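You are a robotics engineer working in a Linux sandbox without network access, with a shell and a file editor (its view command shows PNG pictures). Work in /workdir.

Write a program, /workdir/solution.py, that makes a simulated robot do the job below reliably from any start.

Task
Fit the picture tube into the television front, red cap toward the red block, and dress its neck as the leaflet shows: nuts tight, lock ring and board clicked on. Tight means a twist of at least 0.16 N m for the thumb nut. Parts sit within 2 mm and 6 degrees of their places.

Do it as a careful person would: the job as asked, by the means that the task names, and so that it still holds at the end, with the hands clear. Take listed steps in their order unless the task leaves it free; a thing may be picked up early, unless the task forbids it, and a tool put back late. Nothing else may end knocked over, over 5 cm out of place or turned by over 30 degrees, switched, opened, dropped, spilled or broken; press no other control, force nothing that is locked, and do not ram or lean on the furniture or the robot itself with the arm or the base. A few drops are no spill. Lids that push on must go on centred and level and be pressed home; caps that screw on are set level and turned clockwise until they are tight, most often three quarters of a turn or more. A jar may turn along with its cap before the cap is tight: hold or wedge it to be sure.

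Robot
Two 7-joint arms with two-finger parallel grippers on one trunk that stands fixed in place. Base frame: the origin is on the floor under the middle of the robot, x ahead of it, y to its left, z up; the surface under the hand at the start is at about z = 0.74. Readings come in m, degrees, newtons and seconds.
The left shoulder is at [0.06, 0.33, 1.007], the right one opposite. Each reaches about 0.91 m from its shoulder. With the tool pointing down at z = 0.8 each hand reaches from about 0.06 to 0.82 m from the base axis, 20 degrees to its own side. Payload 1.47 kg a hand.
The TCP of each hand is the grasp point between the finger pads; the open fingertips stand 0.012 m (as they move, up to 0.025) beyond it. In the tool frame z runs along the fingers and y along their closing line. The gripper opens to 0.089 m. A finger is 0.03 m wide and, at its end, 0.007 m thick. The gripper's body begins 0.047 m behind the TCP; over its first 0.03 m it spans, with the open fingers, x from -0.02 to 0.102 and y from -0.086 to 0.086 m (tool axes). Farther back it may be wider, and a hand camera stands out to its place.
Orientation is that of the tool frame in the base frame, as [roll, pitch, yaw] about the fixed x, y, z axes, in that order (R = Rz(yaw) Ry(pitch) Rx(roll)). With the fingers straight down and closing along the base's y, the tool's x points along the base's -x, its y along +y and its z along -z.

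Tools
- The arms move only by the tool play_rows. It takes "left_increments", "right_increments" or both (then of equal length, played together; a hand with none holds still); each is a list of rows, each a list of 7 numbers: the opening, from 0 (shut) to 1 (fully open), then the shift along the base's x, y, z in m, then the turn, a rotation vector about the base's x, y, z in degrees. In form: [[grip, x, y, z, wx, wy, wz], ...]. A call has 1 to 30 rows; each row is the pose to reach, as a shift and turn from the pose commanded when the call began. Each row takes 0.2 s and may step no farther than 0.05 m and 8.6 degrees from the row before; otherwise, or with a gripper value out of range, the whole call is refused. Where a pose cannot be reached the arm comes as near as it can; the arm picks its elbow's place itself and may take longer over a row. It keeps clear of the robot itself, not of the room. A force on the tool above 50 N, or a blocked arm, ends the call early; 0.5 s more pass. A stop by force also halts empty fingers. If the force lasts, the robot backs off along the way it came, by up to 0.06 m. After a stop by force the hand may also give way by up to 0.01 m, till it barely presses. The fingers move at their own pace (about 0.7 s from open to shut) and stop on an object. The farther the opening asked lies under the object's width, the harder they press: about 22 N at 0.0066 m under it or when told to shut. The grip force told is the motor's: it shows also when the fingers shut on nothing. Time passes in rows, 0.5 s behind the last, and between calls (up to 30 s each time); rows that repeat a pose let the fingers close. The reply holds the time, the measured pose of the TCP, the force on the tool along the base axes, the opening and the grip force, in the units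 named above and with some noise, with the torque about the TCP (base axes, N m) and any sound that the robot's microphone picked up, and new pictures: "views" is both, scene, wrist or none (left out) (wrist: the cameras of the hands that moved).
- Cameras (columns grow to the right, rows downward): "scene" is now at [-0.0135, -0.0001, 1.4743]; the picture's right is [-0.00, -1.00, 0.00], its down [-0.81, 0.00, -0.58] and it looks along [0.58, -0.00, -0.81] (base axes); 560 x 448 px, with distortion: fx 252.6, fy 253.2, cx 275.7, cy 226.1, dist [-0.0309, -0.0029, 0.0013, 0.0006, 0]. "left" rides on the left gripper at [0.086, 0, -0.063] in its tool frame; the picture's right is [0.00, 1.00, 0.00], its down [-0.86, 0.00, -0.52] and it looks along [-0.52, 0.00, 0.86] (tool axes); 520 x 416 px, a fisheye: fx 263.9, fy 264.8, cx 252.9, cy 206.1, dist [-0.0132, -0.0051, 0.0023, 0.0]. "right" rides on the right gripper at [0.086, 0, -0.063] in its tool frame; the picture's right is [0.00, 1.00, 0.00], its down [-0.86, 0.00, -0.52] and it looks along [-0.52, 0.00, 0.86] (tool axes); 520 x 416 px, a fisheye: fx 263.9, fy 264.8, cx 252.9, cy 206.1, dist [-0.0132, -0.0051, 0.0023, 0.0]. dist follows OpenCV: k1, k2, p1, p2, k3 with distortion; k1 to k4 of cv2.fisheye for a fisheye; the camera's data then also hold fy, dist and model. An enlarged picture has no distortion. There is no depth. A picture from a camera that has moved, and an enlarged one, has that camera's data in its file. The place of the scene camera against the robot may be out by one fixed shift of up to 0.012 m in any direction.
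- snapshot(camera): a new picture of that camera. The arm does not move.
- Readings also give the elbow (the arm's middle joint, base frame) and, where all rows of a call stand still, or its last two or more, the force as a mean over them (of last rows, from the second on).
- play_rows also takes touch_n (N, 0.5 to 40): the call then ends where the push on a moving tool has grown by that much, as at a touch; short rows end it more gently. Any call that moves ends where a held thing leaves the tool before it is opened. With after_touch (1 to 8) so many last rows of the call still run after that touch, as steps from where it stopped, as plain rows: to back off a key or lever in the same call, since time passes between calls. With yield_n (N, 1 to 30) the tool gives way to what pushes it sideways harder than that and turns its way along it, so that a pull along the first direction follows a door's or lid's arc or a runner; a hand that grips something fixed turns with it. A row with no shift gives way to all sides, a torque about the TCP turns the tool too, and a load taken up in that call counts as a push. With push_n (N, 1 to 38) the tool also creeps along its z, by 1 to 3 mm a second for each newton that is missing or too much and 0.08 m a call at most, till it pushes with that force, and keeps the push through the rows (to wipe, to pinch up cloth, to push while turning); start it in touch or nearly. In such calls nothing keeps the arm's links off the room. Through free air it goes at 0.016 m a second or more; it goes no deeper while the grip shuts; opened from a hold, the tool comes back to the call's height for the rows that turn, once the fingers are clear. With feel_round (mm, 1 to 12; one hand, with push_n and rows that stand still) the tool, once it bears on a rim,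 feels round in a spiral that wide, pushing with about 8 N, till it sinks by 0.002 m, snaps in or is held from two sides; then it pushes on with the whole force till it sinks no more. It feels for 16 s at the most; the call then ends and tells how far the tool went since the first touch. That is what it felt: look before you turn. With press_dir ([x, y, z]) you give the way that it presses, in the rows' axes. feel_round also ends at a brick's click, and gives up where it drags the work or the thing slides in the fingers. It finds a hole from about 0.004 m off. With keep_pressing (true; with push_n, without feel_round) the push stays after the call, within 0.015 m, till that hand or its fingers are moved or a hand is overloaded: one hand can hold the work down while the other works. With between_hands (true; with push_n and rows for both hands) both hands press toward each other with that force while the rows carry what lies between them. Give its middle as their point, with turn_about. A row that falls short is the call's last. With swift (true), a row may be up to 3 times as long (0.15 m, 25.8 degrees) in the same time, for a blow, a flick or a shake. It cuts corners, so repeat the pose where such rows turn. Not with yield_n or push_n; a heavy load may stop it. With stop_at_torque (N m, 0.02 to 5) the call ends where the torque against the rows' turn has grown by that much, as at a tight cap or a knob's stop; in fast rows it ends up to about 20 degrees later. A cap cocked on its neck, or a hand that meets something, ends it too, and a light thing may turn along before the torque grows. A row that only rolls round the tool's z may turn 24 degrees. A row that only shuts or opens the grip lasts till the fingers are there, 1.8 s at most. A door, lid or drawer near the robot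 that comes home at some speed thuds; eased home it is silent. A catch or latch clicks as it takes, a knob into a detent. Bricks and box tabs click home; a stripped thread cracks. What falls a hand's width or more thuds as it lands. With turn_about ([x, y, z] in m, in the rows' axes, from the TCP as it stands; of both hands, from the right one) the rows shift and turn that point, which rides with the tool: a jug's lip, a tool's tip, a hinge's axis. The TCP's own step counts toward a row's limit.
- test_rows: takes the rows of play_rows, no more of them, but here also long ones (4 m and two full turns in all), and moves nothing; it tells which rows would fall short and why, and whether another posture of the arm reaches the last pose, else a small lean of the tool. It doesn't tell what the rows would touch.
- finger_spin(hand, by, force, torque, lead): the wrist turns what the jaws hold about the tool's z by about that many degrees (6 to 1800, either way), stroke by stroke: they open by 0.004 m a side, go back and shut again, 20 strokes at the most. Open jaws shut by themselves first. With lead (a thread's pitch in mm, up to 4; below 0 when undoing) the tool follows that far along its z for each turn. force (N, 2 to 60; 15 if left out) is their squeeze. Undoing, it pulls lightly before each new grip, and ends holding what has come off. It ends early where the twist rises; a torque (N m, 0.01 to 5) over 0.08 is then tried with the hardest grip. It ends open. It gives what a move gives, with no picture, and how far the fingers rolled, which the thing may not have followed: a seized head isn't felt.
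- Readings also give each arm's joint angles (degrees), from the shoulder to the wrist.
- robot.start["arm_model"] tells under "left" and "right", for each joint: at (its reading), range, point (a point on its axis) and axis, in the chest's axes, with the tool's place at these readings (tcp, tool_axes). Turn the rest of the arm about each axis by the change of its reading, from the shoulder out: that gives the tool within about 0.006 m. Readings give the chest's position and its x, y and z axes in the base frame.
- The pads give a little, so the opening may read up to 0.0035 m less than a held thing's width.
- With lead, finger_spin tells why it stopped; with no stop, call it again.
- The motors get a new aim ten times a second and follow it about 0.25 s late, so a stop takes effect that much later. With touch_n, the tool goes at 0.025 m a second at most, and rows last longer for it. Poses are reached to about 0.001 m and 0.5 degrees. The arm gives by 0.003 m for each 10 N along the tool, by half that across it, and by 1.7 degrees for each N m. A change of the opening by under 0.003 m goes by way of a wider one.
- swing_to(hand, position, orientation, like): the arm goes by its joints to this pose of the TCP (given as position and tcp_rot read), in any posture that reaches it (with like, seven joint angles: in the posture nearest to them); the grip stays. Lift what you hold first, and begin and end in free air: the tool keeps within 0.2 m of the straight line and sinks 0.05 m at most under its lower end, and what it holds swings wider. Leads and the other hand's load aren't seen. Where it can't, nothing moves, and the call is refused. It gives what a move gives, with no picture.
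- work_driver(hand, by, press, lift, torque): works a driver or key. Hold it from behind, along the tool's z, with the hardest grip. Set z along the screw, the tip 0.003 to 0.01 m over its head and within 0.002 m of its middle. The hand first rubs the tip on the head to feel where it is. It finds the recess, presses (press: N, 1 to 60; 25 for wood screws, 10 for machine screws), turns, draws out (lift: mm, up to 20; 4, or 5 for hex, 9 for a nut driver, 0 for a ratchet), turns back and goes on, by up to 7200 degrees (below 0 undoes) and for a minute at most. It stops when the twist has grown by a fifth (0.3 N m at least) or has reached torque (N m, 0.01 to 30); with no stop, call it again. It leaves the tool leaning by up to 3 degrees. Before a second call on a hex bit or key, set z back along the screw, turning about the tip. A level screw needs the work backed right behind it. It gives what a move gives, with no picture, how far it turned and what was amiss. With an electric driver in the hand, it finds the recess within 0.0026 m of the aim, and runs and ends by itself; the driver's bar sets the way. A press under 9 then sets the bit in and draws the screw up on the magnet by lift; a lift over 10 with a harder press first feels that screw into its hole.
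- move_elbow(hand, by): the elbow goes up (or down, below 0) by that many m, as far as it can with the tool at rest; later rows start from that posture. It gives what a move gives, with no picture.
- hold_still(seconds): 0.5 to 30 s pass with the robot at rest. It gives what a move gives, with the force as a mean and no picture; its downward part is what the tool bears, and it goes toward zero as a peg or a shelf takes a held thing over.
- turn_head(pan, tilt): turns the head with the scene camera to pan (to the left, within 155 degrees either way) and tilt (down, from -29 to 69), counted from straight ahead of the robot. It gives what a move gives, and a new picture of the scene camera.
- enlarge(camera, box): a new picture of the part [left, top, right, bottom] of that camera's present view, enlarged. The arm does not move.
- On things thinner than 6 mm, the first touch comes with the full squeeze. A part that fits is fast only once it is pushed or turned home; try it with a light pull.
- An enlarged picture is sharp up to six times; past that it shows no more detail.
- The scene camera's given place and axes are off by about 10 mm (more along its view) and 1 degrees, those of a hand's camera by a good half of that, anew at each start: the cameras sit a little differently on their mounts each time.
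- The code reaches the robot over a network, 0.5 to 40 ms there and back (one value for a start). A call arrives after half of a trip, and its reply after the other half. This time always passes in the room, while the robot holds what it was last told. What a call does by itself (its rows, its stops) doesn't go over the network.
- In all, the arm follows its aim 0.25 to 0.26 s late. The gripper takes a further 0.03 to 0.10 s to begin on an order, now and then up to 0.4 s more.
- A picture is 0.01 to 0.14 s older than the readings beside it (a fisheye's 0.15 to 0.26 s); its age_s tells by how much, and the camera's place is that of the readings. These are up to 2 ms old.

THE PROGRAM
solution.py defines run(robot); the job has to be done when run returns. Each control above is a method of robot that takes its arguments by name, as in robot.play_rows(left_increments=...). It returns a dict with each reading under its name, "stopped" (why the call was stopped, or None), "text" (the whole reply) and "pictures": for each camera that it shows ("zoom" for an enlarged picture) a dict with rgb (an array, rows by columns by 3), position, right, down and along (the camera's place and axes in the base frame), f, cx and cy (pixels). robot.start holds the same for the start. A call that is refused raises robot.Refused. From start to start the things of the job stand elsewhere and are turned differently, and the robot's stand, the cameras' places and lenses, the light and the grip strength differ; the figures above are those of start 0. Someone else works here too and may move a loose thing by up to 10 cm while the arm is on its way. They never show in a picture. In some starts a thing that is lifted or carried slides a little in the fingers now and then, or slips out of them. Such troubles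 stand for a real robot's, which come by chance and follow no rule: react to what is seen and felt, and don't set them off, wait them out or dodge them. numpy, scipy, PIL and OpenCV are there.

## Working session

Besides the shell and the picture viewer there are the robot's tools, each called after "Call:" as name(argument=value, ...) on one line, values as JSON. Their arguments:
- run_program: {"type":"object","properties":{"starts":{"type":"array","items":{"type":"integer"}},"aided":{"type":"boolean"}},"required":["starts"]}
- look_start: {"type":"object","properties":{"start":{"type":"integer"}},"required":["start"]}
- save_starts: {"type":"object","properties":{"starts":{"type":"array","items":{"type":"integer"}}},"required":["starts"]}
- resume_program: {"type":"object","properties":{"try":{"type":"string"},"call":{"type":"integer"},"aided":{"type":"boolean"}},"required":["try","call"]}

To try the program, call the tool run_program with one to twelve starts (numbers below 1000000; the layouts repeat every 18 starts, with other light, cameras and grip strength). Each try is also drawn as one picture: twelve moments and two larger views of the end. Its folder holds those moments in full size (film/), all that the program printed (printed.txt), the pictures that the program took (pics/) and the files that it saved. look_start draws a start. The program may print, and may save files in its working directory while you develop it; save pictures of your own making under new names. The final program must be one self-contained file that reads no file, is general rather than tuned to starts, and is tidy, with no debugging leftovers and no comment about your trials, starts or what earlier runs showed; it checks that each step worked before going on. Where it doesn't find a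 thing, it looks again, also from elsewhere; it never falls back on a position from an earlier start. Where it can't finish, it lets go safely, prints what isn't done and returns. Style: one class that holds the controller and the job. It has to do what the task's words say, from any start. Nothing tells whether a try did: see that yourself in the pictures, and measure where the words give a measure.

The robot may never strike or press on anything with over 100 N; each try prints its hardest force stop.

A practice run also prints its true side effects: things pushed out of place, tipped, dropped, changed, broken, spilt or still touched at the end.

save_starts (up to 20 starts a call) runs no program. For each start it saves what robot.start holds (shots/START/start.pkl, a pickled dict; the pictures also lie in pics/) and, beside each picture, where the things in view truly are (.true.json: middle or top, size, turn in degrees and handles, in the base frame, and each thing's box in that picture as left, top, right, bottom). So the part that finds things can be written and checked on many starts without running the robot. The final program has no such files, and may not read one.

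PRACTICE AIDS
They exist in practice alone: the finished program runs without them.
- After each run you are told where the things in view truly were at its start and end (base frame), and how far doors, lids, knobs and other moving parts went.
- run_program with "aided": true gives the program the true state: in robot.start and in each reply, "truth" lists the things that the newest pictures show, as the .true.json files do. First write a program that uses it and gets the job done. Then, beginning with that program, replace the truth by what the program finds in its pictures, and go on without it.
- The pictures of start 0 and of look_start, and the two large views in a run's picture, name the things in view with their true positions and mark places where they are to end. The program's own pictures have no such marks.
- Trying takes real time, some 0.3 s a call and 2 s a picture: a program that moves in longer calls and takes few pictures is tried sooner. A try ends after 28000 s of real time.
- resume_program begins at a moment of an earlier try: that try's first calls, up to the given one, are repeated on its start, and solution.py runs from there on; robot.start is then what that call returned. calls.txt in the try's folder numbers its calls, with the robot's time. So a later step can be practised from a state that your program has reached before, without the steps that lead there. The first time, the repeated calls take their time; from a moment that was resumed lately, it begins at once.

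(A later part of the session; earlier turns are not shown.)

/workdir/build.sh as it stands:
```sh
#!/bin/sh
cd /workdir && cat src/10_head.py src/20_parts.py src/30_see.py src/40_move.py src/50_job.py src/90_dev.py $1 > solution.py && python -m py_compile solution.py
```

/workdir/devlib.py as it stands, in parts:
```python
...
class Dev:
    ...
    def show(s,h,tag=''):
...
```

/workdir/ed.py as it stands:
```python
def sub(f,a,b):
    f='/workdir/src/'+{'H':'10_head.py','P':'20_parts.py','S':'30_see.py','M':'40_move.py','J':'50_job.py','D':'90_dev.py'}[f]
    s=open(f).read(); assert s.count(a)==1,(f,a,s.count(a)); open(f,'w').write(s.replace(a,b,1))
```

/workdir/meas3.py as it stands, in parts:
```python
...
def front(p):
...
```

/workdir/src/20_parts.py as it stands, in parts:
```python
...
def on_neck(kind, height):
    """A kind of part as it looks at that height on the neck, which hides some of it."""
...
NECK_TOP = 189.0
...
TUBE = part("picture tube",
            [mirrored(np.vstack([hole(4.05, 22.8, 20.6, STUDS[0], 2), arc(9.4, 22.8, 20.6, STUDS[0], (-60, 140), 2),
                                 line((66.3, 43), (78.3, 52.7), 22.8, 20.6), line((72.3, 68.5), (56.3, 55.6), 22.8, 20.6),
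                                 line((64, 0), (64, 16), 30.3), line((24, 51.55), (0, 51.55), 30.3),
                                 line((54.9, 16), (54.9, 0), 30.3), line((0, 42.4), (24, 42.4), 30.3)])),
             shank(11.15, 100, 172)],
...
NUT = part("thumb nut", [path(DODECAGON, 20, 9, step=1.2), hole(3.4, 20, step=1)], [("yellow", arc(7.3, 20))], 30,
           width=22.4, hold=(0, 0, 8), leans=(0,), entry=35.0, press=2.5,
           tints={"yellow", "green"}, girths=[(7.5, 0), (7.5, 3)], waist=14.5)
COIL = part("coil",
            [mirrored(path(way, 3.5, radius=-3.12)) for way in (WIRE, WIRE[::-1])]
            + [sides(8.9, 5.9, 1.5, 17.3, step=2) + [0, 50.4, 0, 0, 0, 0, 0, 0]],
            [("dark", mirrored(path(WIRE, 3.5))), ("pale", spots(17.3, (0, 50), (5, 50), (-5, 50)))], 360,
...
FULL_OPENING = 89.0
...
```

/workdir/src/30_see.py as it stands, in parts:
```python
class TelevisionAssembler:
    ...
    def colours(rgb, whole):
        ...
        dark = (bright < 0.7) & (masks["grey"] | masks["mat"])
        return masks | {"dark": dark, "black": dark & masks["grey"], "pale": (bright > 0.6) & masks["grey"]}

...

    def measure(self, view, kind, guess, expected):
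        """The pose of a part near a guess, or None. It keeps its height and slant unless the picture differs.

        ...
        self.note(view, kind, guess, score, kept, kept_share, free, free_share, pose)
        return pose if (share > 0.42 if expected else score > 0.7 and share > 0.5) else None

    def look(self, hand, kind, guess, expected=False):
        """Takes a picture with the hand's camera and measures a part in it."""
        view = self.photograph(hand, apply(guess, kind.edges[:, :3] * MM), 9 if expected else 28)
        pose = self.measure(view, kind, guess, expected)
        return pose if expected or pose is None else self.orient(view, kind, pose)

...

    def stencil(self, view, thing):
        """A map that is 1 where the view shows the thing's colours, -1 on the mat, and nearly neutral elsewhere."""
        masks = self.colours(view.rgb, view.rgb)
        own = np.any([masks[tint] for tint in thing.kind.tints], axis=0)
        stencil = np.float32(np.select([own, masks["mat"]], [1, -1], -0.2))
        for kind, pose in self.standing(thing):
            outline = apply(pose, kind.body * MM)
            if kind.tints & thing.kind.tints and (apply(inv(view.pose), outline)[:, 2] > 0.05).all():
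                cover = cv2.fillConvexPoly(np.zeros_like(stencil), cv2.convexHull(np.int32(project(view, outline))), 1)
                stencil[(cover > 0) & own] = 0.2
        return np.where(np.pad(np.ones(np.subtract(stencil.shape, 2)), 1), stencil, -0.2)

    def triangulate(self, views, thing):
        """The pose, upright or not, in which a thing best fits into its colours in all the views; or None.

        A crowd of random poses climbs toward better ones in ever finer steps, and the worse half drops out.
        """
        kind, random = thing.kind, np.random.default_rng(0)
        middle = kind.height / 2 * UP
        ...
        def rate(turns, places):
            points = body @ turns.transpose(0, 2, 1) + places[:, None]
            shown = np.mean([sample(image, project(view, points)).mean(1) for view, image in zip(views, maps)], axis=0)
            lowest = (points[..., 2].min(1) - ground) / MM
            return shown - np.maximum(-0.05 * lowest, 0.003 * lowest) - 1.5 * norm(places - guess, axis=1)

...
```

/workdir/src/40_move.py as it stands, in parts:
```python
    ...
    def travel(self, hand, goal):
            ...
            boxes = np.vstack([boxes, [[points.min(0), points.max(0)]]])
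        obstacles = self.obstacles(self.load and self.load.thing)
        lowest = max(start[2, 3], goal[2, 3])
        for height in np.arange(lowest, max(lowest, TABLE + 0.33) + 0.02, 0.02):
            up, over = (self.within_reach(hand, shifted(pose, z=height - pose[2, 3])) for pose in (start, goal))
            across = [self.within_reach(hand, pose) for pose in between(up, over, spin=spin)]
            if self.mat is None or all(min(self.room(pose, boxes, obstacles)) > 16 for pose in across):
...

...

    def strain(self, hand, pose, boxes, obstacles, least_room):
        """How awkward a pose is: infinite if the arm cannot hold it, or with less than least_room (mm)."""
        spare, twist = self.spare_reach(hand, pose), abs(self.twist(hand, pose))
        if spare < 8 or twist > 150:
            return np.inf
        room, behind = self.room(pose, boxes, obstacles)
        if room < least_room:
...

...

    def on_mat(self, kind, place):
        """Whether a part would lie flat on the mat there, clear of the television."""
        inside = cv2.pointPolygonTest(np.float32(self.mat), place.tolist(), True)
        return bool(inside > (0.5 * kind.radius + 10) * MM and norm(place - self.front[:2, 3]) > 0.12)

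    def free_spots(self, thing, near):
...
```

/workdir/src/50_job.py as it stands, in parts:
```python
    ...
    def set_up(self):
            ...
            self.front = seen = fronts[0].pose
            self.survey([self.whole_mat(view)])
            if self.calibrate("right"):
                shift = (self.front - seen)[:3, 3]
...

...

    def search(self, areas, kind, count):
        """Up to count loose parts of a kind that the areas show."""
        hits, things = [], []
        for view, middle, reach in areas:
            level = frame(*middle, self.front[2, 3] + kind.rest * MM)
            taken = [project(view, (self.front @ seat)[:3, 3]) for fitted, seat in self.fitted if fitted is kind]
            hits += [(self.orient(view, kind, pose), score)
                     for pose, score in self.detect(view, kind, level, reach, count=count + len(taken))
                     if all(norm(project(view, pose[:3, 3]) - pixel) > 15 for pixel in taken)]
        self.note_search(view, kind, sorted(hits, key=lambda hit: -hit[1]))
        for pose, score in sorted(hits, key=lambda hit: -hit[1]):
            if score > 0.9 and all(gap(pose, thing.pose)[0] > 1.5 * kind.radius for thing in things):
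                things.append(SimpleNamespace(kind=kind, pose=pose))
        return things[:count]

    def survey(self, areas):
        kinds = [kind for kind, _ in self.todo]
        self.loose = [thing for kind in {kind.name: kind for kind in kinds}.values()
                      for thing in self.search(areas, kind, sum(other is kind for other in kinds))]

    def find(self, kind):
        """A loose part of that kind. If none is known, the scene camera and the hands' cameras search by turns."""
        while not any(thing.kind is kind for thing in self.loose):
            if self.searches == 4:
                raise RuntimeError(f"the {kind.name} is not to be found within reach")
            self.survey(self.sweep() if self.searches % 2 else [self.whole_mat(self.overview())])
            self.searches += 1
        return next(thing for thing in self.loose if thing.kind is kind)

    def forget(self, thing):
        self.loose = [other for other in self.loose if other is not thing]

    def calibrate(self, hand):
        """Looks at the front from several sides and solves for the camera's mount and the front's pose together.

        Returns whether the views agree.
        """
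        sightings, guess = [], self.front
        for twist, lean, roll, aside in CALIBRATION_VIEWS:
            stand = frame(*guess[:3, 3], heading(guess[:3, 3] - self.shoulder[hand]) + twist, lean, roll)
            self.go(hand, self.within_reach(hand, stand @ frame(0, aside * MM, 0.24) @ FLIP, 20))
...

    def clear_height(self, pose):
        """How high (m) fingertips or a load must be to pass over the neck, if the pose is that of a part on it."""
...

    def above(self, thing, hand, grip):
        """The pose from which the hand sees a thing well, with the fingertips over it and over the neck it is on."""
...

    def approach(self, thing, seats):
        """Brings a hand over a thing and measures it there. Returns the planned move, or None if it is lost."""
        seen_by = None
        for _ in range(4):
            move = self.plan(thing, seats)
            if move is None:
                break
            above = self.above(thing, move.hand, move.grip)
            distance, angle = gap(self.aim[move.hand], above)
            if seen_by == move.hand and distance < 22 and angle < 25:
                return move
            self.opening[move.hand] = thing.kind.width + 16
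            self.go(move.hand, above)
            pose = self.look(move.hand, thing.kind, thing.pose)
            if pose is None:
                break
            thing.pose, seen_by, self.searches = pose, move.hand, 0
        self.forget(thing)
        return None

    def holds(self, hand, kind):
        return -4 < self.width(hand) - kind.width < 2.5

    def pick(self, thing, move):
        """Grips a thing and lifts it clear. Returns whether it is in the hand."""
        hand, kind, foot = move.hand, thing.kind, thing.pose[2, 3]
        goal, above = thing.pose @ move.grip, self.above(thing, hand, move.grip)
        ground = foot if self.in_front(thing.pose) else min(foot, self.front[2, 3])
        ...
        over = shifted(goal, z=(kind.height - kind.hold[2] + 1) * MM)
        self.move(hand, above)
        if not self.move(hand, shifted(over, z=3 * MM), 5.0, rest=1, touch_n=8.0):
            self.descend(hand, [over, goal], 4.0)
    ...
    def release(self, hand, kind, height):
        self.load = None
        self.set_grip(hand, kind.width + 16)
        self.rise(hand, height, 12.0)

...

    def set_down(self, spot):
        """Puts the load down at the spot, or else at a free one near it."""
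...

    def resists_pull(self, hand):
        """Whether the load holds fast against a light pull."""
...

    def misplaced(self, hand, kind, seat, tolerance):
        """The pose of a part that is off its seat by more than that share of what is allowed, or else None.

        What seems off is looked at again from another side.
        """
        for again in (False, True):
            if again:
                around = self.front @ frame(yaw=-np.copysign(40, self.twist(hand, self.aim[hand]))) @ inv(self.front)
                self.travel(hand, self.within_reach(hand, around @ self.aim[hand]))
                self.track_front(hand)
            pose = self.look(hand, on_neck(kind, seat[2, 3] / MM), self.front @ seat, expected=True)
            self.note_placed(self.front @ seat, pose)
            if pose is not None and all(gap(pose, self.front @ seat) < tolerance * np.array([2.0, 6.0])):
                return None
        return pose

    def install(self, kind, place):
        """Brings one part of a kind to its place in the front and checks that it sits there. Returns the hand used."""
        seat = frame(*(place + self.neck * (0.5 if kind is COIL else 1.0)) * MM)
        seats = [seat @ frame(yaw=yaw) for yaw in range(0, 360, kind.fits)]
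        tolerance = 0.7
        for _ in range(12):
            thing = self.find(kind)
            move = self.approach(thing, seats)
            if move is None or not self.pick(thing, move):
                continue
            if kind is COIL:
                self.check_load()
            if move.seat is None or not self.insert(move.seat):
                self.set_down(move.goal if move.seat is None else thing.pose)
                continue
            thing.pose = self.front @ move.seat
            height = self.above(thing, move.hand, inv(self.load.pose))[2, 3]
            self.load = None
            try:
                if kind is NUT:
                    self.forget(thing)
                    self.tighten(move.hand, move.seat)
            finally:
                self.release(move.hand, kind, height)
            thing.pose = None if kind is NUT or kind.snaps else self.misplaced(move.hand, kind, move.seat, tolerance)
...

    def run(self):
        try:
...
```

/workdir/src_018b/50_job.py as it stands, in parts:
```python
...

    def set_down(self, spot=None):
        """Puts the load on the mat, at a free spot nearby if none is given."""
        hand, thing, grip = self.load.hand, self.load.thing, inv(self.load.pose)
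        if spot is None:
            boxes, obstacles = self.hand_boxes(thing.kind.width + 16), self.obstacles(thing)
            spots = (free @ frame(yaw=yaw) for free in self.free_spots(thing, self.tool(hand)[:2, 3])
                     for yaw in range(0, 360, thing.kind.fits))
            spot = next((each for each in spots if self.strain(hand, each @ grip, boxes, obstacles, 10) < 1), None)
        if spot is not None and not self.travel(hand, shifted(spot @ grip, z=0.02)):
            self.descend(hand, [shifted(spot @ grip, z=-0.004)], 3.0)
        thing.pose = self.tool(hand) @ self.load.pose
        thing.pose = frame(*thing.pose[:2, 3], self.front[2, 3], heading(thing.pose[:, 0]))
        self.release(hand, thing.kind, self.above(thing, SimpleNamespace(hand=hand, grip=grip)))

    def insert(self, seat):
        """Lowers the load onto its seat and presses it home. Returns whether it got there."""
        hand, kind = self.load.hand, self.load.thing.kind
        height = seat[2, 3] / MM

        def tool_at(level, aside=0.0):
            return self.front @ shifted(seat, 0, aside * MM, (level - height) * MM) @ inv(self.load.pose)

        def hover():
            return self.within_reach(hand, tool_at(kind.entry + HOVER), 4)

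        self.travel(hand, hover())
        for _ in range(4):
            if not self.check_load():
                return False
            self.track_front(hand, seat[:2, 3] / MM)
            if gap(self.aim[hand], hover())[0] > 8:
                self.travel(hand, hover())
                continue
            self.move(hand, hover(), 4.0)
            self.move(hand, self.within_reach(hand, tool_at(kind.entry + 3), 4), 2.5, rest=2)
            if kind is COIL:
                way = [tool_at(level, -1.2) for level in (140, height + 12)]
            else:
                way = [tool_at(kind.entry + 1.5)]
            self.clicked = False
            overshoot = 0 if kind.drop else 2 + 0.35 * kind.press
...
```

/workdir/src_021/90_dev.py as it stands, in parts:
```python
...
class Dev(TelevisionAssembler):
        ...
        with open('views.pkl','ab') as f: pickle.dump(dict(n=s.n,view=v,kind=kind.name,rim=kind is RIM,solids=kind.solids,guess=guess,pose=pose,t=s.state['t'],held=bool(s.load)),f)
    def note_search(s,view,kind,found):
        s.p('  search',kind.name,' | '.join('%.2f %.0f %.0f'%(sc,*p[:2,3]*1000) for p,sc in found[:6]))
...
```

View /workdir/pics/m.png

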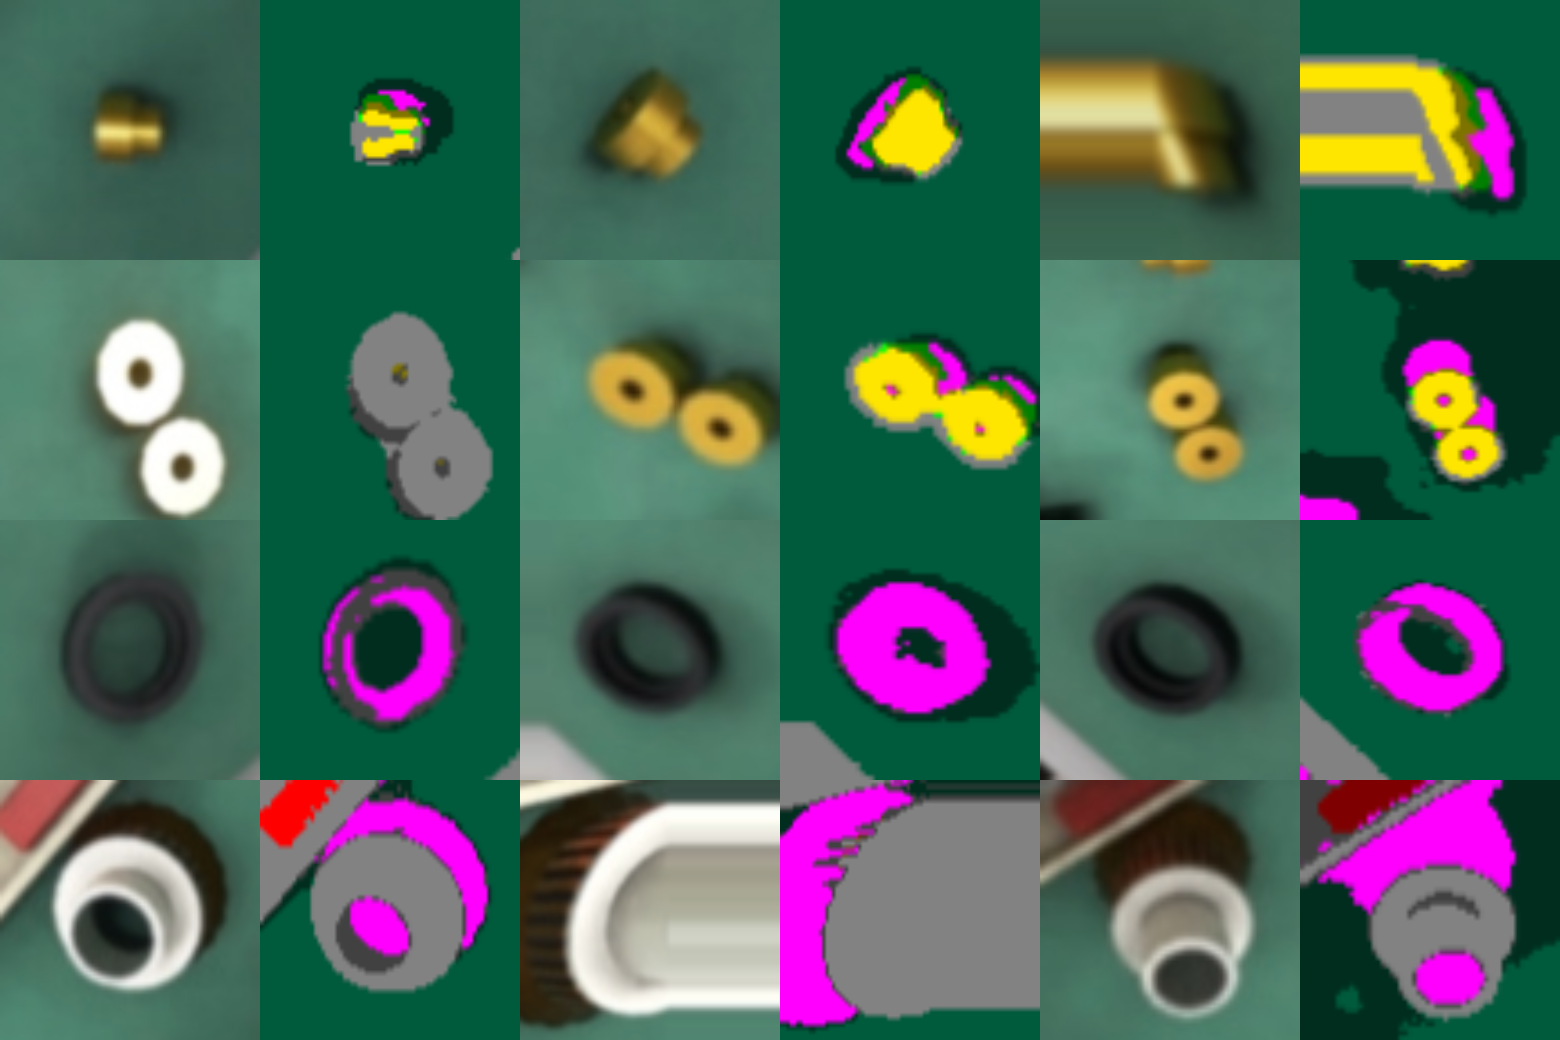

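```bash
cd /workdir && cat > e.py <<'EOF'
from ed import sub
s=open('src/30_see.py').read()
a=s.index('    def stencil('); b=s.index('    def triangulate(')
s=s[:a]+'''    def stencil(self, view, thing):
        """A map of what in a view may belong to the thing: 1 in its own colours, down to -1 on the bare mat."""
        masks = self.colours(view.rgb, view.rgb)
        own = np.any([masks[tint] for tint in thing.kind.tints], axis=0)
        green = view.rgb[..., 1] - view.rgb[..., 0]
        green = np.clip(green / max(5.0, np.median(np.r_[green[masks["mat"]], 0])) * 4 - 0.6, 0, 1)
        stencil = np.float32(np.where(own, 1, 0.6 - 1.6 * green))
        for kind, pose in self.standing(thing):
            outline = apply(pose, kind.body * 1.05 * MM)
            if (apply(inv(view.pose), outline)[:, 2] > 0.05).all():
                hull = cv2.convexHull(np.int32(project(view, outline)))
                covered = cv2.fillConvexPoly(np.zeros(own.shape, np.uint8), hull, 1) > 0
                limit = np.where(own, 0.2 if kind.tints & thing.kind.tints else 1, -0.2)
                stencil[covered] = np.minimum(stencil, limit)[covered]
        stencil[[0, -1]] = stencil[:, [0, -1]] = -0.5
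        return stencil

'''+s[b:]
open('src/30_see.py','w').write(s)
sub('S','''"black": dark & masks["grey"],''','''"black": dark & masks["grey"] | (bright < 0.3),''')
sub('S','''            shown = np.mean([sample(image, project(view, points)).mean(1) for view, image in zip(views, maps)], axis=0)
''','''            shown = 0.0
            for view, image in zip(views, maps):
                face_on = np.abs(turns[:, :, 2] @ unit(guess - view.pose[:3, 3])) if kind.rest else 1.0
                shown += sample(image, project(view, points)).mean(1) * np.minimum(1, 0.5 + face_on) / len(views)
''')
sub('S','def measure(self, view, kind, guess, expected):','def measure(self, view, kind, guess, expected, least_share):')
sub('S','score > 0.7 and share > 0.5) else None','score > 0.7 and share > least_share) else None')
sub('S','def look(self, hand, kind, guess, expected=False):','def look(self, hand, kind, guess, expected=False, least_share=0.5):')
sub('S','self.measure(view, kind, guess, expected)','self.measure(view, kind, guess, expected, least_share)')

# ---- moving
sub('M','''        obstacles = self.obstacles(self.load and self.load.thing)
        lowest = max(start[2, 3], goal[2, 3])
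''','''        obstacles = self.obstacles(self.load and self.load.thing)
        ends = [frame(*pose[:3, 3] + 0.04 * UP, heading(pose[:, 0])) @ FLIP if tilt(pose) > STEEP else pose
                for pose in (start, goal)]
        lowest = max(pose[2, 3] for pose in ends)
''')
sub('M','''shifted(pose, z=height - pose[2, 3])) for pose in (start, goal))''','''shifted(pose, z=height - pose[2, 3])) for pose in ends)''')
sub('M','''        if spare < 8 or twist > 150:
            return np.inf
''','''        if spare < 8 or twist > 150 or tilt(pose) > STEEP and not self.can_lean(hand, pose):
            return np.inf
''')
sub('M','''    def strain(self,''','''    def can_lean(self, hand, pose):
        """Whether a steep pose keeps the wrist bent, over the mat, and the forearm away from the neck."""
        wrist = pose[:2, 3] - 0.247 * pose[:2, 2]
        arm = wrist - self.shoulder[hand][:2]
        return (norm(arm) > 0.3 and pose[:2, 2] @ unit(arm) < 2 * (norm(arm) - 0.27) and self.inside_mat(wrist) > -0.06
                and norm(wrist - 0.06 * unit(arm) - self.front[:2, 3]) > 0.22 * np.sin(np.radians(tilt(pose))))

    def strain(self,''')
sub('M','''    def on_mat(self, kind, place):
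        """Whether a part would lie flat on the mat there, clear of the television."""
        inside = cv2.pointPolygonTest(np.float32(self.mat), place.tolist(), True)
        return bool(inside > (0.5 * kind.radius + 10) * MM and norm(place - self.front[:2, 3]) > 0.12)
''','''    def inside_mat(self, place):
        return cv2.pointPolygonTest(np.float32(self.mat), place.tolist(), True)

    def on_mat(self, kind, place):
        """Whether a part would lie flat on the mat there, clear of the television."""
        return bool(self.inside_mat(place) > (0.5 * kind.radius + 10) * MM and norm(place - self.front[:2, 3]) > 0.12
                    and not self.in_front(frame(*place)))
''')
open('src/40_move.py','a').write('''
    def plan_righting(self, thing, tried):
        """A grip on a thing that lies askew, and the lean of the hand that then has it upright; or None.

        What one turn cannot set on its foot is laid on its side first.
        """
        kind, obstacles, axis = thing.kind, self.obstacles(thing), thing.pose[:3, 2]
        waist = apply(thing.pose, kind.waist * MM * UP)
        girth = apply(thing.pose, kind.body[np.abs(kind.body[:, 2] - kind.waist) < 10] * MM) - waist
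        ground = self.front[2, 3] + (3.8 if self.in_front(thing.pose) else 0.6) * MM
        best = SimpleNamespace(cost=np.inf)
        for yaw, lean in product(range(0, 360, 10), (30, 15, 0, -15, -30)):
            stand = frame(*waist, yaw, lean) @ FLIP
            x, skew, z = axis @ stand[:3, :3]
            if abs(skew) > 0.15:
                continue
            width = 2 * np.abs(girth @ stand[:3, 1]).max() / MM
            boxes = np.vstack([self.hand_boxes(width), self.hand_boxes(width + 10)])
            wanted = wrap(heading((-z, -x)) + np.array([0, 90, -90]))
            ends = np.clip(wanted, -62, 30)
            shortfall = np.abs(wanted - ends) / (12 if kind.rest else 4)
            efforts = np.where(shortfall < 4, shortfall + np.abs(ends) / 60 + [0, 12, 12], np.inf)
            for aside, depth in product((0, -4, 4, -8, 8), (8, 4, 1)):
                tool = stand @ frame(aside * MM, 0, (depth - finger_length(width)) * MM)
                tool = shifted(tool, z=max(0.0, ground - self.fingertips(tool, kind)))
                across, _, beyond = apply(inv(tool), waist) / MM
                overlap = finger_length(width) - beyond
                cost = (efforts.min() + 10 * abs(skew) + abs(lean) / 30 + (across / 7) ** 2 + 4 / max(overlap + 1, 0.1)
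                        + (width - kind.width) / 6 + sum(5 for other in tried if gap(tool, other)[1] < 15))
                for hand in HANDS:
                    total = cost + self.strain(hand, tool, boxes, obstacles, 0.5) if cost < best.cost else np.inf
                    if total < best.cost and overlap > 0:
                        best = SimpleNamespace(cost=total, hand=hand, tool=tool, width=width, lean=ends[efforts.argmin()])
        return best if best.cost < np.inf else None
''')

# ---- job
s=open('src/50_job.py').read()
def cut(a,b,new):
    global s
    i=s.index(a); j=s.index(b,i); s=s[:i]+new+s[j:]
cut('    def search(','    def calibrate(','''    def search(self, areas, kind, count):
        """Up to count loose parts of a kind that the areas show. Places that were a letdown before rank lower."""
        hits, things = [], []
        doubts = [(self.front @ seat, 2.0) for fitted, seat in self.fitted if fitted is kind]
        doubts += [(pose, 0.35) for other, pose in self.letdowns if other is kind]
        doubts += [(peg, 0.7) for peg in self.pegs if kind is LOCK]
        for view, middle, reach in areas:
            level = frame(*middle, self.front[2, 3] + kind.rest * MM)
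            for pose, score in self.detect(view, kind, level, reach, count=count + len(doubts)):
                score -= sum(doubt for place, doubt in doubts
                             if norm(project(view, pose[:3, 3]) - project(view, place[:3, 3])) < 18)
                hits.append((self.orient(view, kind, pose), score))
        self.note_search(view, kind, sorted(hits, key=lambda hit: -hit[1]))
        for pose, score in sorted(hits, key=lambda hit: -hit[1]):
            if score > (0.55 if kind.tints else 0.8) and all(gap(pose, thing.pose)[0] > 1.5 * kind.radius for thing in things):
                things.append(SimpleNamespace(kind=kind, pose=pose, upright=False))
        return things[:count]

    def survey(self, areas, kind):
        self.loose = [thing for thing in self.loose if thing.kind is not kind]
        self.loose += self.search(areas, kind, sum(other is kind for other, _ in self.todo))

    def find(self, kind):
        """A loose part of that kind. If none is known, the scene camera and the hands' cameras search by turns."""
        while not any(thing.kind is kind for thing in self.loose):
            if self.searches == 7:
                raise RuntimeError(f"the {kind.name} is not to be found within reach")
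            self.survey(self.sweep() if self.searches % 3 == 2 else [self.whole_mat(self.overview())], kind)
            self.searches += 1
        return next(thing for thing in self.loose if thing.kind is kind)

    def forget(self, thing):
        self.loose = [other for other in self.loose if other is not thing]

    def lose(self, thing):
        """Gives up what is known of a thing and its like, so that they are searched for afresh."""
        self.loose = [other for other in self.loose if other.kind is not thing.kind]

    def locate(self, thing):
        """Looks at a thing from three sides, from above all that stands. Returns its pose, however it lies, or None."""
        place, views = np.r_[thing.pose[:2, 3], self.front[2, 3]], []
        hand = min(HANDS, key=lambda hand: abs(norm(place - self.shoulder[hand]) - 0.45))
        self.opening[hand] = FULL_OPENING
        for twist in (-115, 0, 115):
            stand = frame(*place, heading(place - self.shoulder[hand]) + twist) @ frame(0.06, 0, 0.24) @ FLIP
            self.go(hand, self.within_reach(hand, stand))
            self.play(hand, [self.aim[hand]] * 2)
            views.append(self.photograph(hand, place + np.outer((0, 0.03), UP), thing.kind.height + 50))
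        return self.triangulate(views, thing)

''')
cut('    def clear_height(','    def above(','''    def is_on_neck(self, pose):
        return pose[2, 3] > self.front[2, 3] + 0.06 and norm(pose[:2, 3] - self.front[:2, 3]) < 0.012

    def clear_height(self, pose):
        """How high (m) fingertips or a load must be to pass over the neck, if the pose is that of a part near it."""
        around_neck = self.fitted and norm(pose[:2, 3] - self.front[:2, 3]) < 0.05
        return self.front[2, 3] + (NECK_TOP + 12) * MM if around_neck else 0.0

''')
cut('    def approach(','    def holds(','''    def approach(self, thing, seats):
        """Brings a hand over a thing and measures it there.

        Returns the planned move, or None if the thing is not there or may not be standing on its foot.
        """
        kind, seen_by = thing.kind, None
        threaded = self.is_on_neck(thing.pose)
        doubtful = kind.tints and not thing.upright and not threaded
        for _ in range(4):
            move = None if doubtful and not self.on_mat(kind, thing.pose[:2, 3]) else self.plan(thing, seats)
            if move is None:
                break
            above = self.above(thing, move.hand, move.grip)
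            distance, angle = gap(self.aim[move.hand], above)
            if seen_by == move.hand and distance < 22 and angle < 25:
                return move
            self.opening[move.hand] = kind.width + 16
            self.go(move.hand, above)
            if threaded:
                return move
            pose = self.look(move.hand, kind, thing.pose, least_share=0.8 if doubtful else 0.5)
            if pose is None or doubtful and tilt(pose) > 7:
                break
            thing.pose, seen_by, self.searches = pose, move.hand, 0
        return None

''')
cut('    def set_down(','    def resists_pull(','''    def set_down(self, spot=None):
        """Puts the load down at the spot, or else at a free one near where it was."""
        hand, thing, grip = self.load.hand, self.load.thing, inv(self.load.pose)
        kind, obstacles = thing.kind, self.obstacles(thing)
        boxes = self.hand_boxes(self.width(hand) + 16)

        def strain(each):
            return self.strain(hand, each @ grip, boxes, obstacles, 0 if each is spot else 10)

        wished = [spot] if spot is not None and self.on_mat(kind, spot[:2, 3]) else []
        others = (min((free @ frame(yaw=yaw) for yaw in range(0, 360, kind.fits)), key=strain)
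                  for free in self.free_spots(thing, (wished[0] if wished else thing.pose)[:2, 3]))
        for each in islice((each for each in chain(wished, others) if strain(each) < np.inf), 4):
            if self.width(hand) < 2:
                break
            if not self.travel(hand, self.within_reach(hand, shifted(each @ grip, z=0.025), 5)):
                self.descend(hand, [shifted(each @ grip, z=0.012), shifted(each @ grip, z=-0.004)], 3.0)
                if self.width(hand) > 2:
                    thing.pose = shifted(each, *(self.tool(hand) @ self.load.pose - each)[:2, 3])
                    self.release(hand, kind, self.tool(hand)[2, 3] + (kind.height + 30) * MM)
                    return
        if self.width(hand) > 2:
            raise RuntimeError(f"there is no room to put the {kind.name} down")
        self.lose(thing)
        self.release(hand, kind, self.aim[hand][2, 3])

    def rescue(self, thing, hemmed_in):
        """Finds out how a thing lies. If it has toppled or is hemmed in, sets it on its foot in a free spot."""
        kind, tried, start = thing.kind, [], thing.pose
        while kind.tints and len(tried) < 6 and any(thing is other for other in self.loose):
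            pose = self.locate(thing)
            if pose is None:
                break
            thing.pose, thing.upright = pose, pose[2, 2] > 0.985
            if thing.upright and not hemmed_in:
                thing.pose = frame(*pose[:3, 3], heading(pose[:, 0]))
                return
            move = self.plan_righting(thing, tried)
            if move is None:
                break
            tried.append(move.tool)
            hemmed_in = not self.turn_up(thing, move)
        self.letdowns.append((kind, start))
        self.lose(thing)

    def turn_up(self, thing, move):
        """Grips a thing as it lies, and sets it down with the hand at another lean. Returns whether it was gripped."""
        hand, kind = move.hand, thing.kind
        self.opening[hand] = move.width + 10
        top = apply(thing.pose, kind.body * MM)[:, 2].max()
        over = shifted(move.tool, z=top + 4 * MM - self.fingertips(move.tool, kind))
        if self.go(hand, self.within_reach(hand, shifted(over, z=0.02), 5)):
            return False
        self.descend(hand, [over, move.tool], 4.0)
        self.set_grip(hand, 0)
        if self.width(hand) < kind.width - 5:
            self.release(hand, kind, over[2, 3] + 0.02)
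            return False
        # The load counts as standing on its lowest point, under its waist, once the hand has its new lean.
        leaning = frame(pitch=move.lean) @ FLIP
        carried = leaning @ inv(self.tool(hand)) @ thing.pose
        lowest = min(apply(carried, kind.body * MM)[:, 2].min(), self.fingertips(leaning, kind))
        foot = frame(*apply(carried, kind.waist * MM * UP)[:2], lowest)
        self.load = SimpleNamespace(hand=hand, thing=thing, pose=inv(leaning) @ foot)
        self.rise(hand, over[2, 3] + 0.03, 6.0)
        self.set_down()
        return True

''')
cut('    def misplaced(','    def run(','''    def misplaced(self, hand, kind, seat, tolerance):
        """The pose of a part that is off its seat by more than that share of what is allowed, or else None.

        Studs and neck centre all but the coil. What seems off is looked at again from another side.
        """
        for again in (False, True):
            if again:
                around = self.front @ frame(yaw=-np.copysign(40, self.twist(hand, self.aim[hand]))) @ inv(self.front)
                self.travel(hand, self.within_reach(hand, around @ self.aim[hand]))
                self.track_front(hand)
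            pose = self.look(hand, on_neck(kind, seat[2, 3] / MM), self.front @ seat, expected=True)
            self.note_placed(self.front @ seat, pose)
            if pose is not None:
                distance, angle = gap(pose, self.front @ seat)
                distance = distance if kind is COIL else (inv(self.front @ seat) @ pose)[2, 3] / MM
                if distance < 2 * tolerance and angle < 6 * tolerance:
                    return None
        return pose

    def fetch(self, kind, seats):
        """Picks up a part of that kind, wherever and however it lies. Returns the move planned for it."""
        misses = 0
        for _ in range(14):
            thing = self.find(kind)
            move = self.approach(thing, seats)
            if move and self.pick(thing, move):
                return move
            misses += 1
            if not self.is_on_neck(thing.pose) and (move is None or kind.tints and misses % 3 == 0):
                self.rescue(thing, hemmed_in=misses % 3 == 0)
        raise RuntimeError(f"the {kind.name} cannot be picked up")

    def install(self, kind, place):
        """Brings one part of a kind to its place in the front and checks that it sits there. Returns the hand used."""
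        seat = frame(*(place + self.neck * (0.5 if kind is COIL else 1.0)) * MM)
        seats = [seat @ frame(yaw=yaw) for yaw in range(0, 360, kind.fits)]
        tolerance = 0.7
        for _ in range(10):
            move = self.fetch(kind, seats)
            thing = self.load.thing
            if kind is COIL:
                self.check_load()
            if move.seat is None or not self.insert(move.seat):
                self.set_down(move.goal if move.seat is None else thing.pose)
                continue
            thing.pose = self.front @ move.seat
            height = self.above(thing, move.hand, inv(self.load.pose))[2, 3]
            self.load = None
            try:
                if kind is NUT:
                    self.forget(thing)
                    self.tighten(move.hand, move.seat)
            finally:
                self.release(move.hand, kind, height)
            thing.pose = None if kind is NUT or kind.snaps else self.misplaced(move.hand, kind, move.seat, tolerance)
            if thing.pose is None:
                self.forget(thing)
                self.fitted.append((kind, move.seat))
                return move.hand
            tolerance = min(1.0, tolerance + 0.1)
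        raise RuntimeError(f"the {kind.name} does not go into its place")

''')
open('src/50_job.py','w').write(s)
sub('J','''            self.survey([self.whole_mat(view)])
''','''            for kind in {kind.name: kind for kind, _ in STEPS}.values():
                self.survey([self.whole_mat(view)], kind)
''')
sub('J','''        self.move(hand, above)
        if not self.move(hand, shifted(over''','''        if kind.rest and abs(foot - self.front[2, 3] - kind.rest * MM) < 2 * MM and not self.in_front(thing.pose):
            peg = shifted(thing.pose, z=-kind.rest * MM)
            self.pegs += [peg] * all(gap(peg, other)[0] > 30 for other in self.pegs)
        thing.upright = False
        self.move(hand, above)
        if not self.move(hand, shifted(over''')
sub('J','''        self.set_grip(hand, kind.width + 16)
        self.rise(hand, height, 12.0)''','''        self.set_grip(hand, max(kind.width, self.width(hand)) + 16)
        self.rise(hand, height, 12.0)''')
sub('D','''    def note_search(''','''    def note_triangulation(s,views,thing,pose,score):
        s.p('  TRI#%d'%(s.n+1),thing.kind.name,'%.2f'%score,_d(pose),'slant %.0f'%np.degrees(np.arccos(pose[2,2])),'low %.1f'%((apply(pose,thing.kind.body*MM)[:,2].min()-s.front[2,3])/MM))
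        with open('tri.pkl','ab') as f: pickle.dump(dict(n=s.n+1,kind=thing.kind.name,guess=thing.pose,pose=pose,front=s.front,standing=[(k.name,p) for k,p in s.standing(thing)]),f)
        p,s.p=s.p,lambda *a:None
        for v in views: s.note(v,thing.kind,thing.pose,0,pose,0,pose,0,pose)
        del s.p
    def plan_righting(s,thing,tried):
        t=time.process_time(); m=super().plan_righting(thing,tried)
        s.p('  righting',m and (m.hand,'cost %.1f'%m.cost,_d(m.tool),'tw %.0f'%s.twist(m.hand,m.tool),'w %.1f'%m.width,'end %.0f'%m.lean),'%.1fs'%(time.process_time()-t)); return m
    def set_down(s,spot=None):
        l=s.load; s.p('  set_down w %.1f'%s.width(l.hand)); super().set_down(spot); s.p('  set down at',_d(l.thing.pose),'tw %.0f'%s.twist(l.hand,s.tool(l.hand)),'tilt %.0f'%tilt(s.tool(l.hand)),s.state[l.hand+'_joint angles'])
    def note_search(''')
EOF
python e.py && ./build.sh && python t20.py
```

```text
thumb nut 3 0.56 309.8 72.6 748.3 y92.8 t13.1 slant 13 low 0.0
3.513035774230957
thumb nut 3 0.40 506.3 106.1 767.0 y178.3 t66.2 slant 114 low 1.9
3.4446582794189453
red ring 3 0.78 361.9 -267.9 751.4 y-53.4 t13.1 slant 13 low -0.2
3.4581847190856934
thumb nut 3 0.70 450.6 236.2 751.0 y111.3 t26.9 slant 27 low 0.2
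3.486985445022583
lock ring 3 0.72 345.9 -48.6 750.5 y73.0 t8.9 slant 9 low 0.2
3.425204038619995
purple ring 3 0.79 520.3 -46.1 761.5 y11.8 t44.4 slant 44 low -0.3
3.121664524078369
red ring 3 0.63 488.2 -73.7 756.4 y132.4 t20.1 slant 20 low -0.1
3.4610021114349365
blue ring 3 0.51 485.6 -75.5 750.0 y-54.4 t5.7 slant 6 low 0.0
2.8525214195251465
spacer 3 0.67 515.7 -95.6 753.4 y-142.2 t7.5 slant 7 low 3.4
3.1484761238098145
```

View /workdir/pics/m.png

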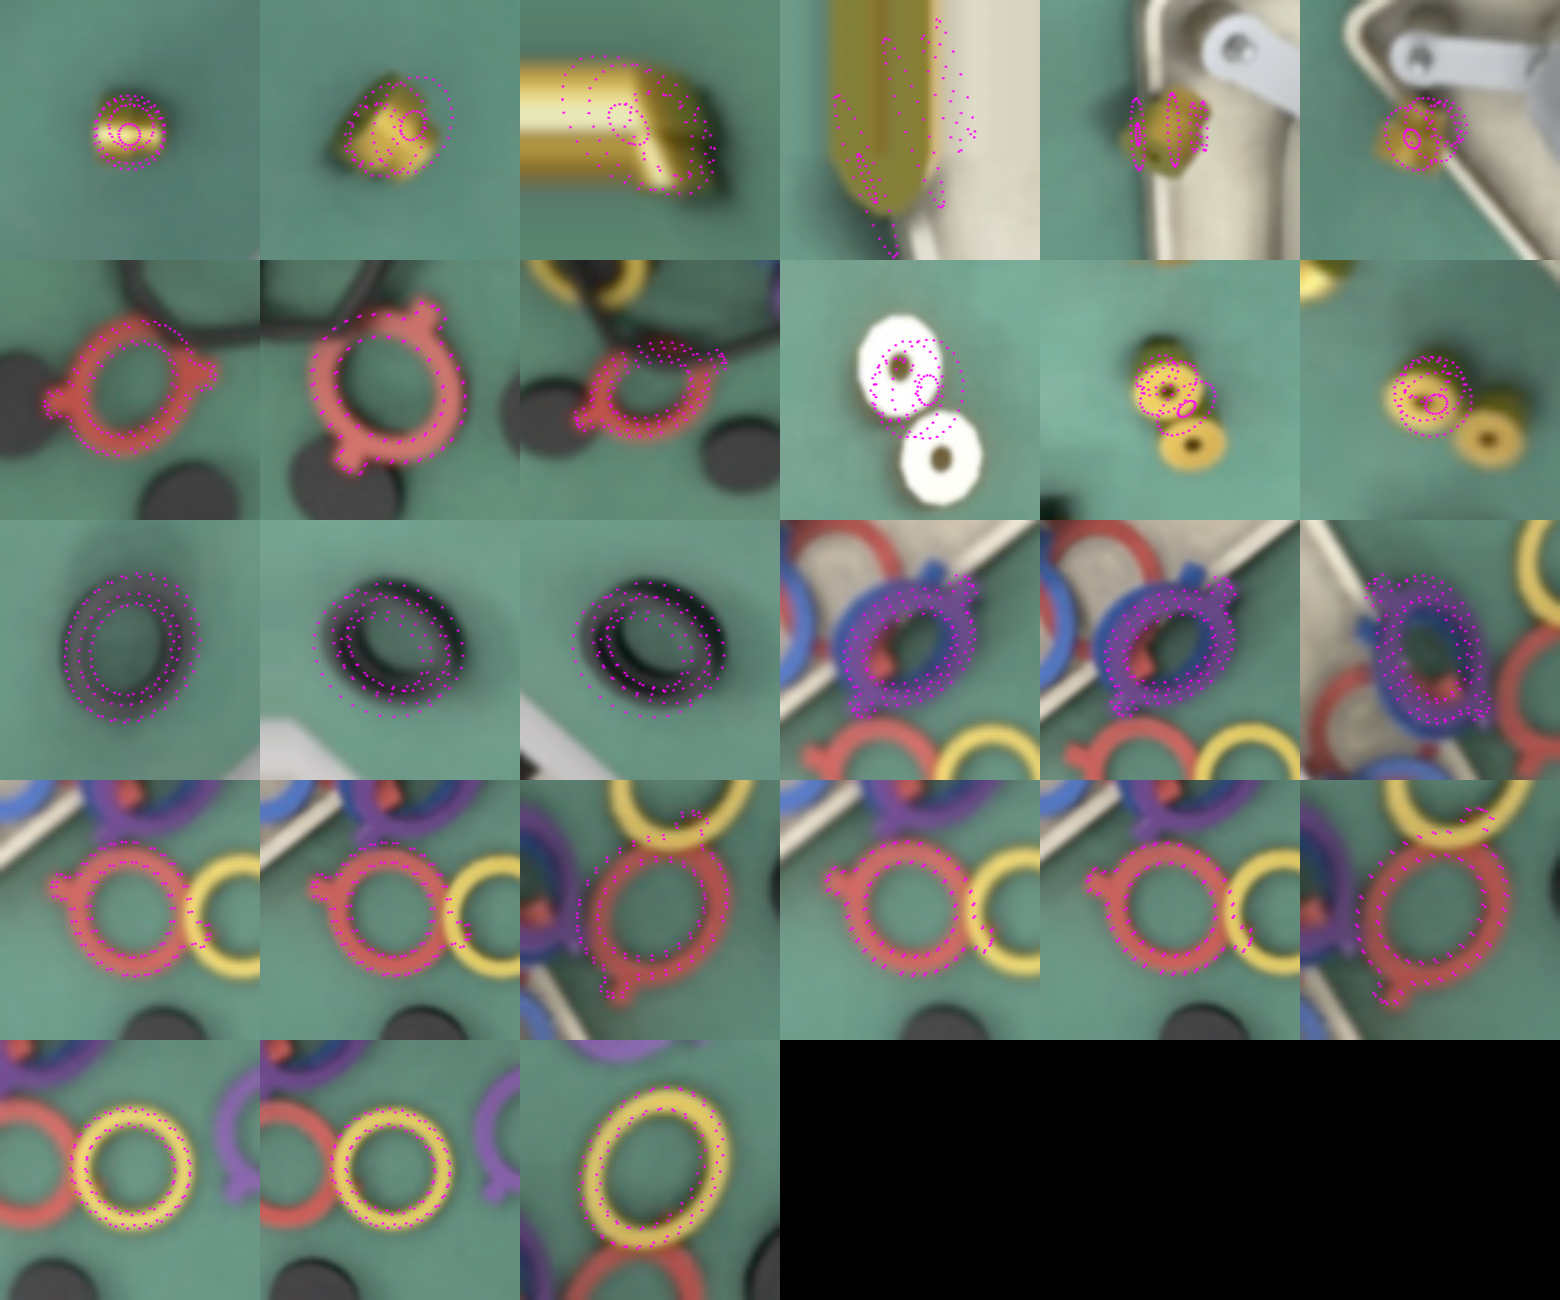

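```bash
cd /workdir && cat > e.py <<'EOF'
from ed import sub
sub('S','''np.where(own, 1, 0.6 - 1.6 * green))''','''np.select([own, masks["grey"] | masks["mat"]], [1, 0.7 - 1.7 * green], -0.2))''')
EOF
python e.py; cat > x4.py <<'EOF'

def topple(d,kind,lean,height,aside=0):
    seat=frame(0,0,0.1); thing=[t for t in d.loose if t.kind is kind and not hasattr(t,'done')][0]; thing.done=1
    seats=[frame(*np.array(next(p for k,p in STEPS if k is kind))*MM,yaw=y) for y in range(0,360,kind.fits)]
    move=d.approach(thing,seats)
    if move is None or not d.pick(thing,move): return
    h=move.hand
    if lean:
        d.load.pose=d.load.pose@frame(z=kind.waist*MM)@frame(pitch=lean*np.sign((d.load.pose)[0,0]))@frame(z=-height*MM) if 0 else inv(frame(pitch=lean)@FLIP)@frame(z=-height*MM)
        d.set_down()
    else:
        d.move(h,shifted(d.aim[h],aside*MM,aside*MM*0.5,height*MM),20.); d.load=None; d.set_grip(h,kind.width+16); d.rise(h,0.9,20)
    d.p('TOPPLED',kind.name,_d(thing.pose))
def ONLY(d):
    d.set_up(); d.install(TUBE,(0,0,4)); d.todo.pop(0)
    d.set_up=lambda:None; d.tighten=lambda *a:None
    for a in [(NUT,-60,25),(NUT,-60,60),(NUT,-50,120),(NUT,-60,180),(LOCK,-60,90),(YOKE,-60,62),(MAGNETS[0],0,10,12),(MAGNETS[1],0,60,-18),(SPACER,0,120,14)]:
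        try: topple(d,*a)
        except Exception: traceback.print_exc()
    v=d.overview(); cv2.imwrite('drop_top.jpg',np.uint8(v.rgb[...,::-1]))
    for k in (NUT,LOCK,YOKE,MAGNETS[0],MAGNETS[1],SPACER): d.survey([d.whole_mat(v)],k)
    for t in list(d.loose):
        if t.kind in (NUT,LOCK,YOKE,MAGNETS[0],MAGNETS[1],SPACER) if 0 else any(t.kind is k for k in (NUT,LOCK,YOKE,MAGNETS[0],MAGNETS[1],SPACER)): d.locate(t)
    d.run=lambda:None
EOF
./build.sh x4.py
```

```text
(no output)
```

Call:
run_program(starts=[3,12])

```text
start 3: the program ran to its end; ended at 710 s after 301 calls; force stops 0; side effects: none; picture: runs/023_start3/film.png
truly, at the start (base frame, m): television front middle [0.465, 0.015, 0.764], turned -90.0 degrees; picture tube middle [0.485, 0.275, 0.839], turned -90.0 degrees; degaussing coil middle [0.567, -0.4, 0.755], turned 65.0 degrees; deflection yoke middle [0.535, -0.2, 0.781], turned -90.0 degrees; purple magnet ring middle [0.34, -0.24, 0.756], turned 0.0 degrees; purple magnet ring middle [0.415, -0.31, 0.756], turned 0.0 degrees; red magnet ring middle [0.415, -0.17, 0.756], turned 0.0 degrees; red magnet ring middle [0.34, -0.31, 0.756], turned 0.0 degrees; blue magnet ring middle [0.415, -0.38, 0.756], turned 0.0 degrees; blue magnet ring middle [0.34, -0.17, 0.756], turned 0.0 degrees; spacer ring middle [0.415, -0.24, 0.756], turned -90.0 degrees; thumb nut middle [0.34, 0.365, 0.757], turned -90.0 degrees; thumb nut middle [0.34, 0.305, 0.757], turned -90.0 degrees; thumb nut middle [0.34, 0.245, 0.757], turned -90.0 degrees; thumb nut middle [0.352, 0.183, 0.757], turned -63.0 degrees; lock ring middle [0.34, -0.38, 0.753], turned -90.0 degrees
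truly, at the end (base frame, m): television front middle [0.465, 0.015, 0.764], turned -90.0 degrees; picture tube middle [0.465, 0.015, 0.843], turned -90.0 degrees; degaussing coil middle [0.567, -0.4, 0.755], turned 65.0 degrees; deflection yoke middle [0.534, -0.206, 0.769], turned -32.0 degrees; purple magnet ring middle [0.34, -0.24, 0.756], turned 0.0 degrees; purple magnet ring middle [0.427, -0.305, 0.755], turned -1.0 degrees; red magnet ring middle [0.406, -0.18, 0.754], turned -22.0 degrees; red magnet ring middle [0.34, -0.31, 0.756], turned 0.0 degrees; blue magnet ring middle [0.415, -0.38, 0.756], turned 0.0 degrees; blue magnet ring middle [0.34, -0.17, 0.756], turned 0.0 degrees; spacer ring middle [0.425, -0.235, 0.755], turned -106.0 degrees; thumb nut middle [0.435, 0.31, 0.758], turned 69.0 degrees; thumb nut middle [0.342, 0.336, 0.758], turned -140.0 degrees; thumb nut middle [0.331, 0.278, 0.758], turned 0.0 degrees; thumb nut middle [0.3, 0.206, 0.758], turned -49.0 degrees; lock ring middle [0.337, -0.459, 0.746], turned -164.0 degrees

start 12: the program ran to its end; ended at 696 s after 289 calls; force stops 0; side effects: none; picture: runs/023_start12/film.png
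truly, at the start (base frame, m): television front middle [0.565, 0.065, 0.764], turned -90.0 degrees; picture tube middle [0.585, 0.325, 0.839], turned -90.0 degrees; degaussing coil middle [0.657, -0.375, 0.755], turned -72.0 degrees; deflection yoke middle [0.424, -0.051, 0.781], turned -97.0 degrees; purple magnet ring middle [0.44, -0.19, 0.756], turned 0.0 degrees; purple magnet ring middle [0.515, -0.26, 0.756], turned 0.0 degrees; red magnet ring middle [0.515, -0.12, 0.756], turned 0.0 degrees; red magnet ring middle [0.44, -0.26, 0.756], turned 0.0 degrees; blue magnet ring middle [0.515, -0.33, 0.756], turned 0.0 degrees; blue magnet ring middle [0.44, -0.12, 0.756], turned 0.0 degrees; spacer ring middle [0.515, -0.19, 0.756], turned -90.0 degrees; thumb nut middle [0.44, 0.415, 0.757], turned -90.0 degrees; thumb nut middle [0.448, 0.369, 0.757], turned 75.0 degrees; thumb nut middle [0.44, 0.295, 0.757], turned -90.0 degrees; thumb nut middle [0.44, 0.235, 0.757], turned -90.0 degrees; lock ring middle [0.423, -0.344, 0.753], turned 23.0 degrees
truly, at the end (base frame, m): television front middle [0.565, 0.065, 0.764], turned -90.0 degrees; picture tube middle [0.566, 0.066, 0.843], turned -90.0 degrees; degaussing coil middle [0.657, -0.375, 0.755], turned -72.0 degrees; deflection yoke middle [0.43, -0.021, 0.769], turned 40.0 degrees; purple magnet ring middle [0.44, -0.19, 0.756], turned 0.0 degrees; purple magnet ring middle [0.527, -0.235, 0.753], turned -1.0 degrees; red magnet ring middle [0.515, -0.12, 0.756], turned 0.0 degrees; red magnet ring middle [0.418, -0.239, 0.753], turned 23.0 degrees; blue magnet ring middle [0.515, -0.33, 0.756], turned 0.0 degrees; blue magnet ring middle [0.44, -0.12, 0.756], turned 0.0 degrees; spacer ring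 middle [0.532, -0.174, 0.754], turned 72.0 degrees; thumb nut middle [0.465, 0.439, 0.758], turned 66.0 degrees; thumb nut middle [0.455, 0.335, 0.758], turned 162.0 degrees; thumb nut middle [0.456, 0.302, 0.758], turned -167.0 degrees; thumb nut middle [0.45, 0.249, 0.758], turned -30.0 degrees; lock ring middle [0.37, -0.362, 0.753], turned -55.0 degrees
```

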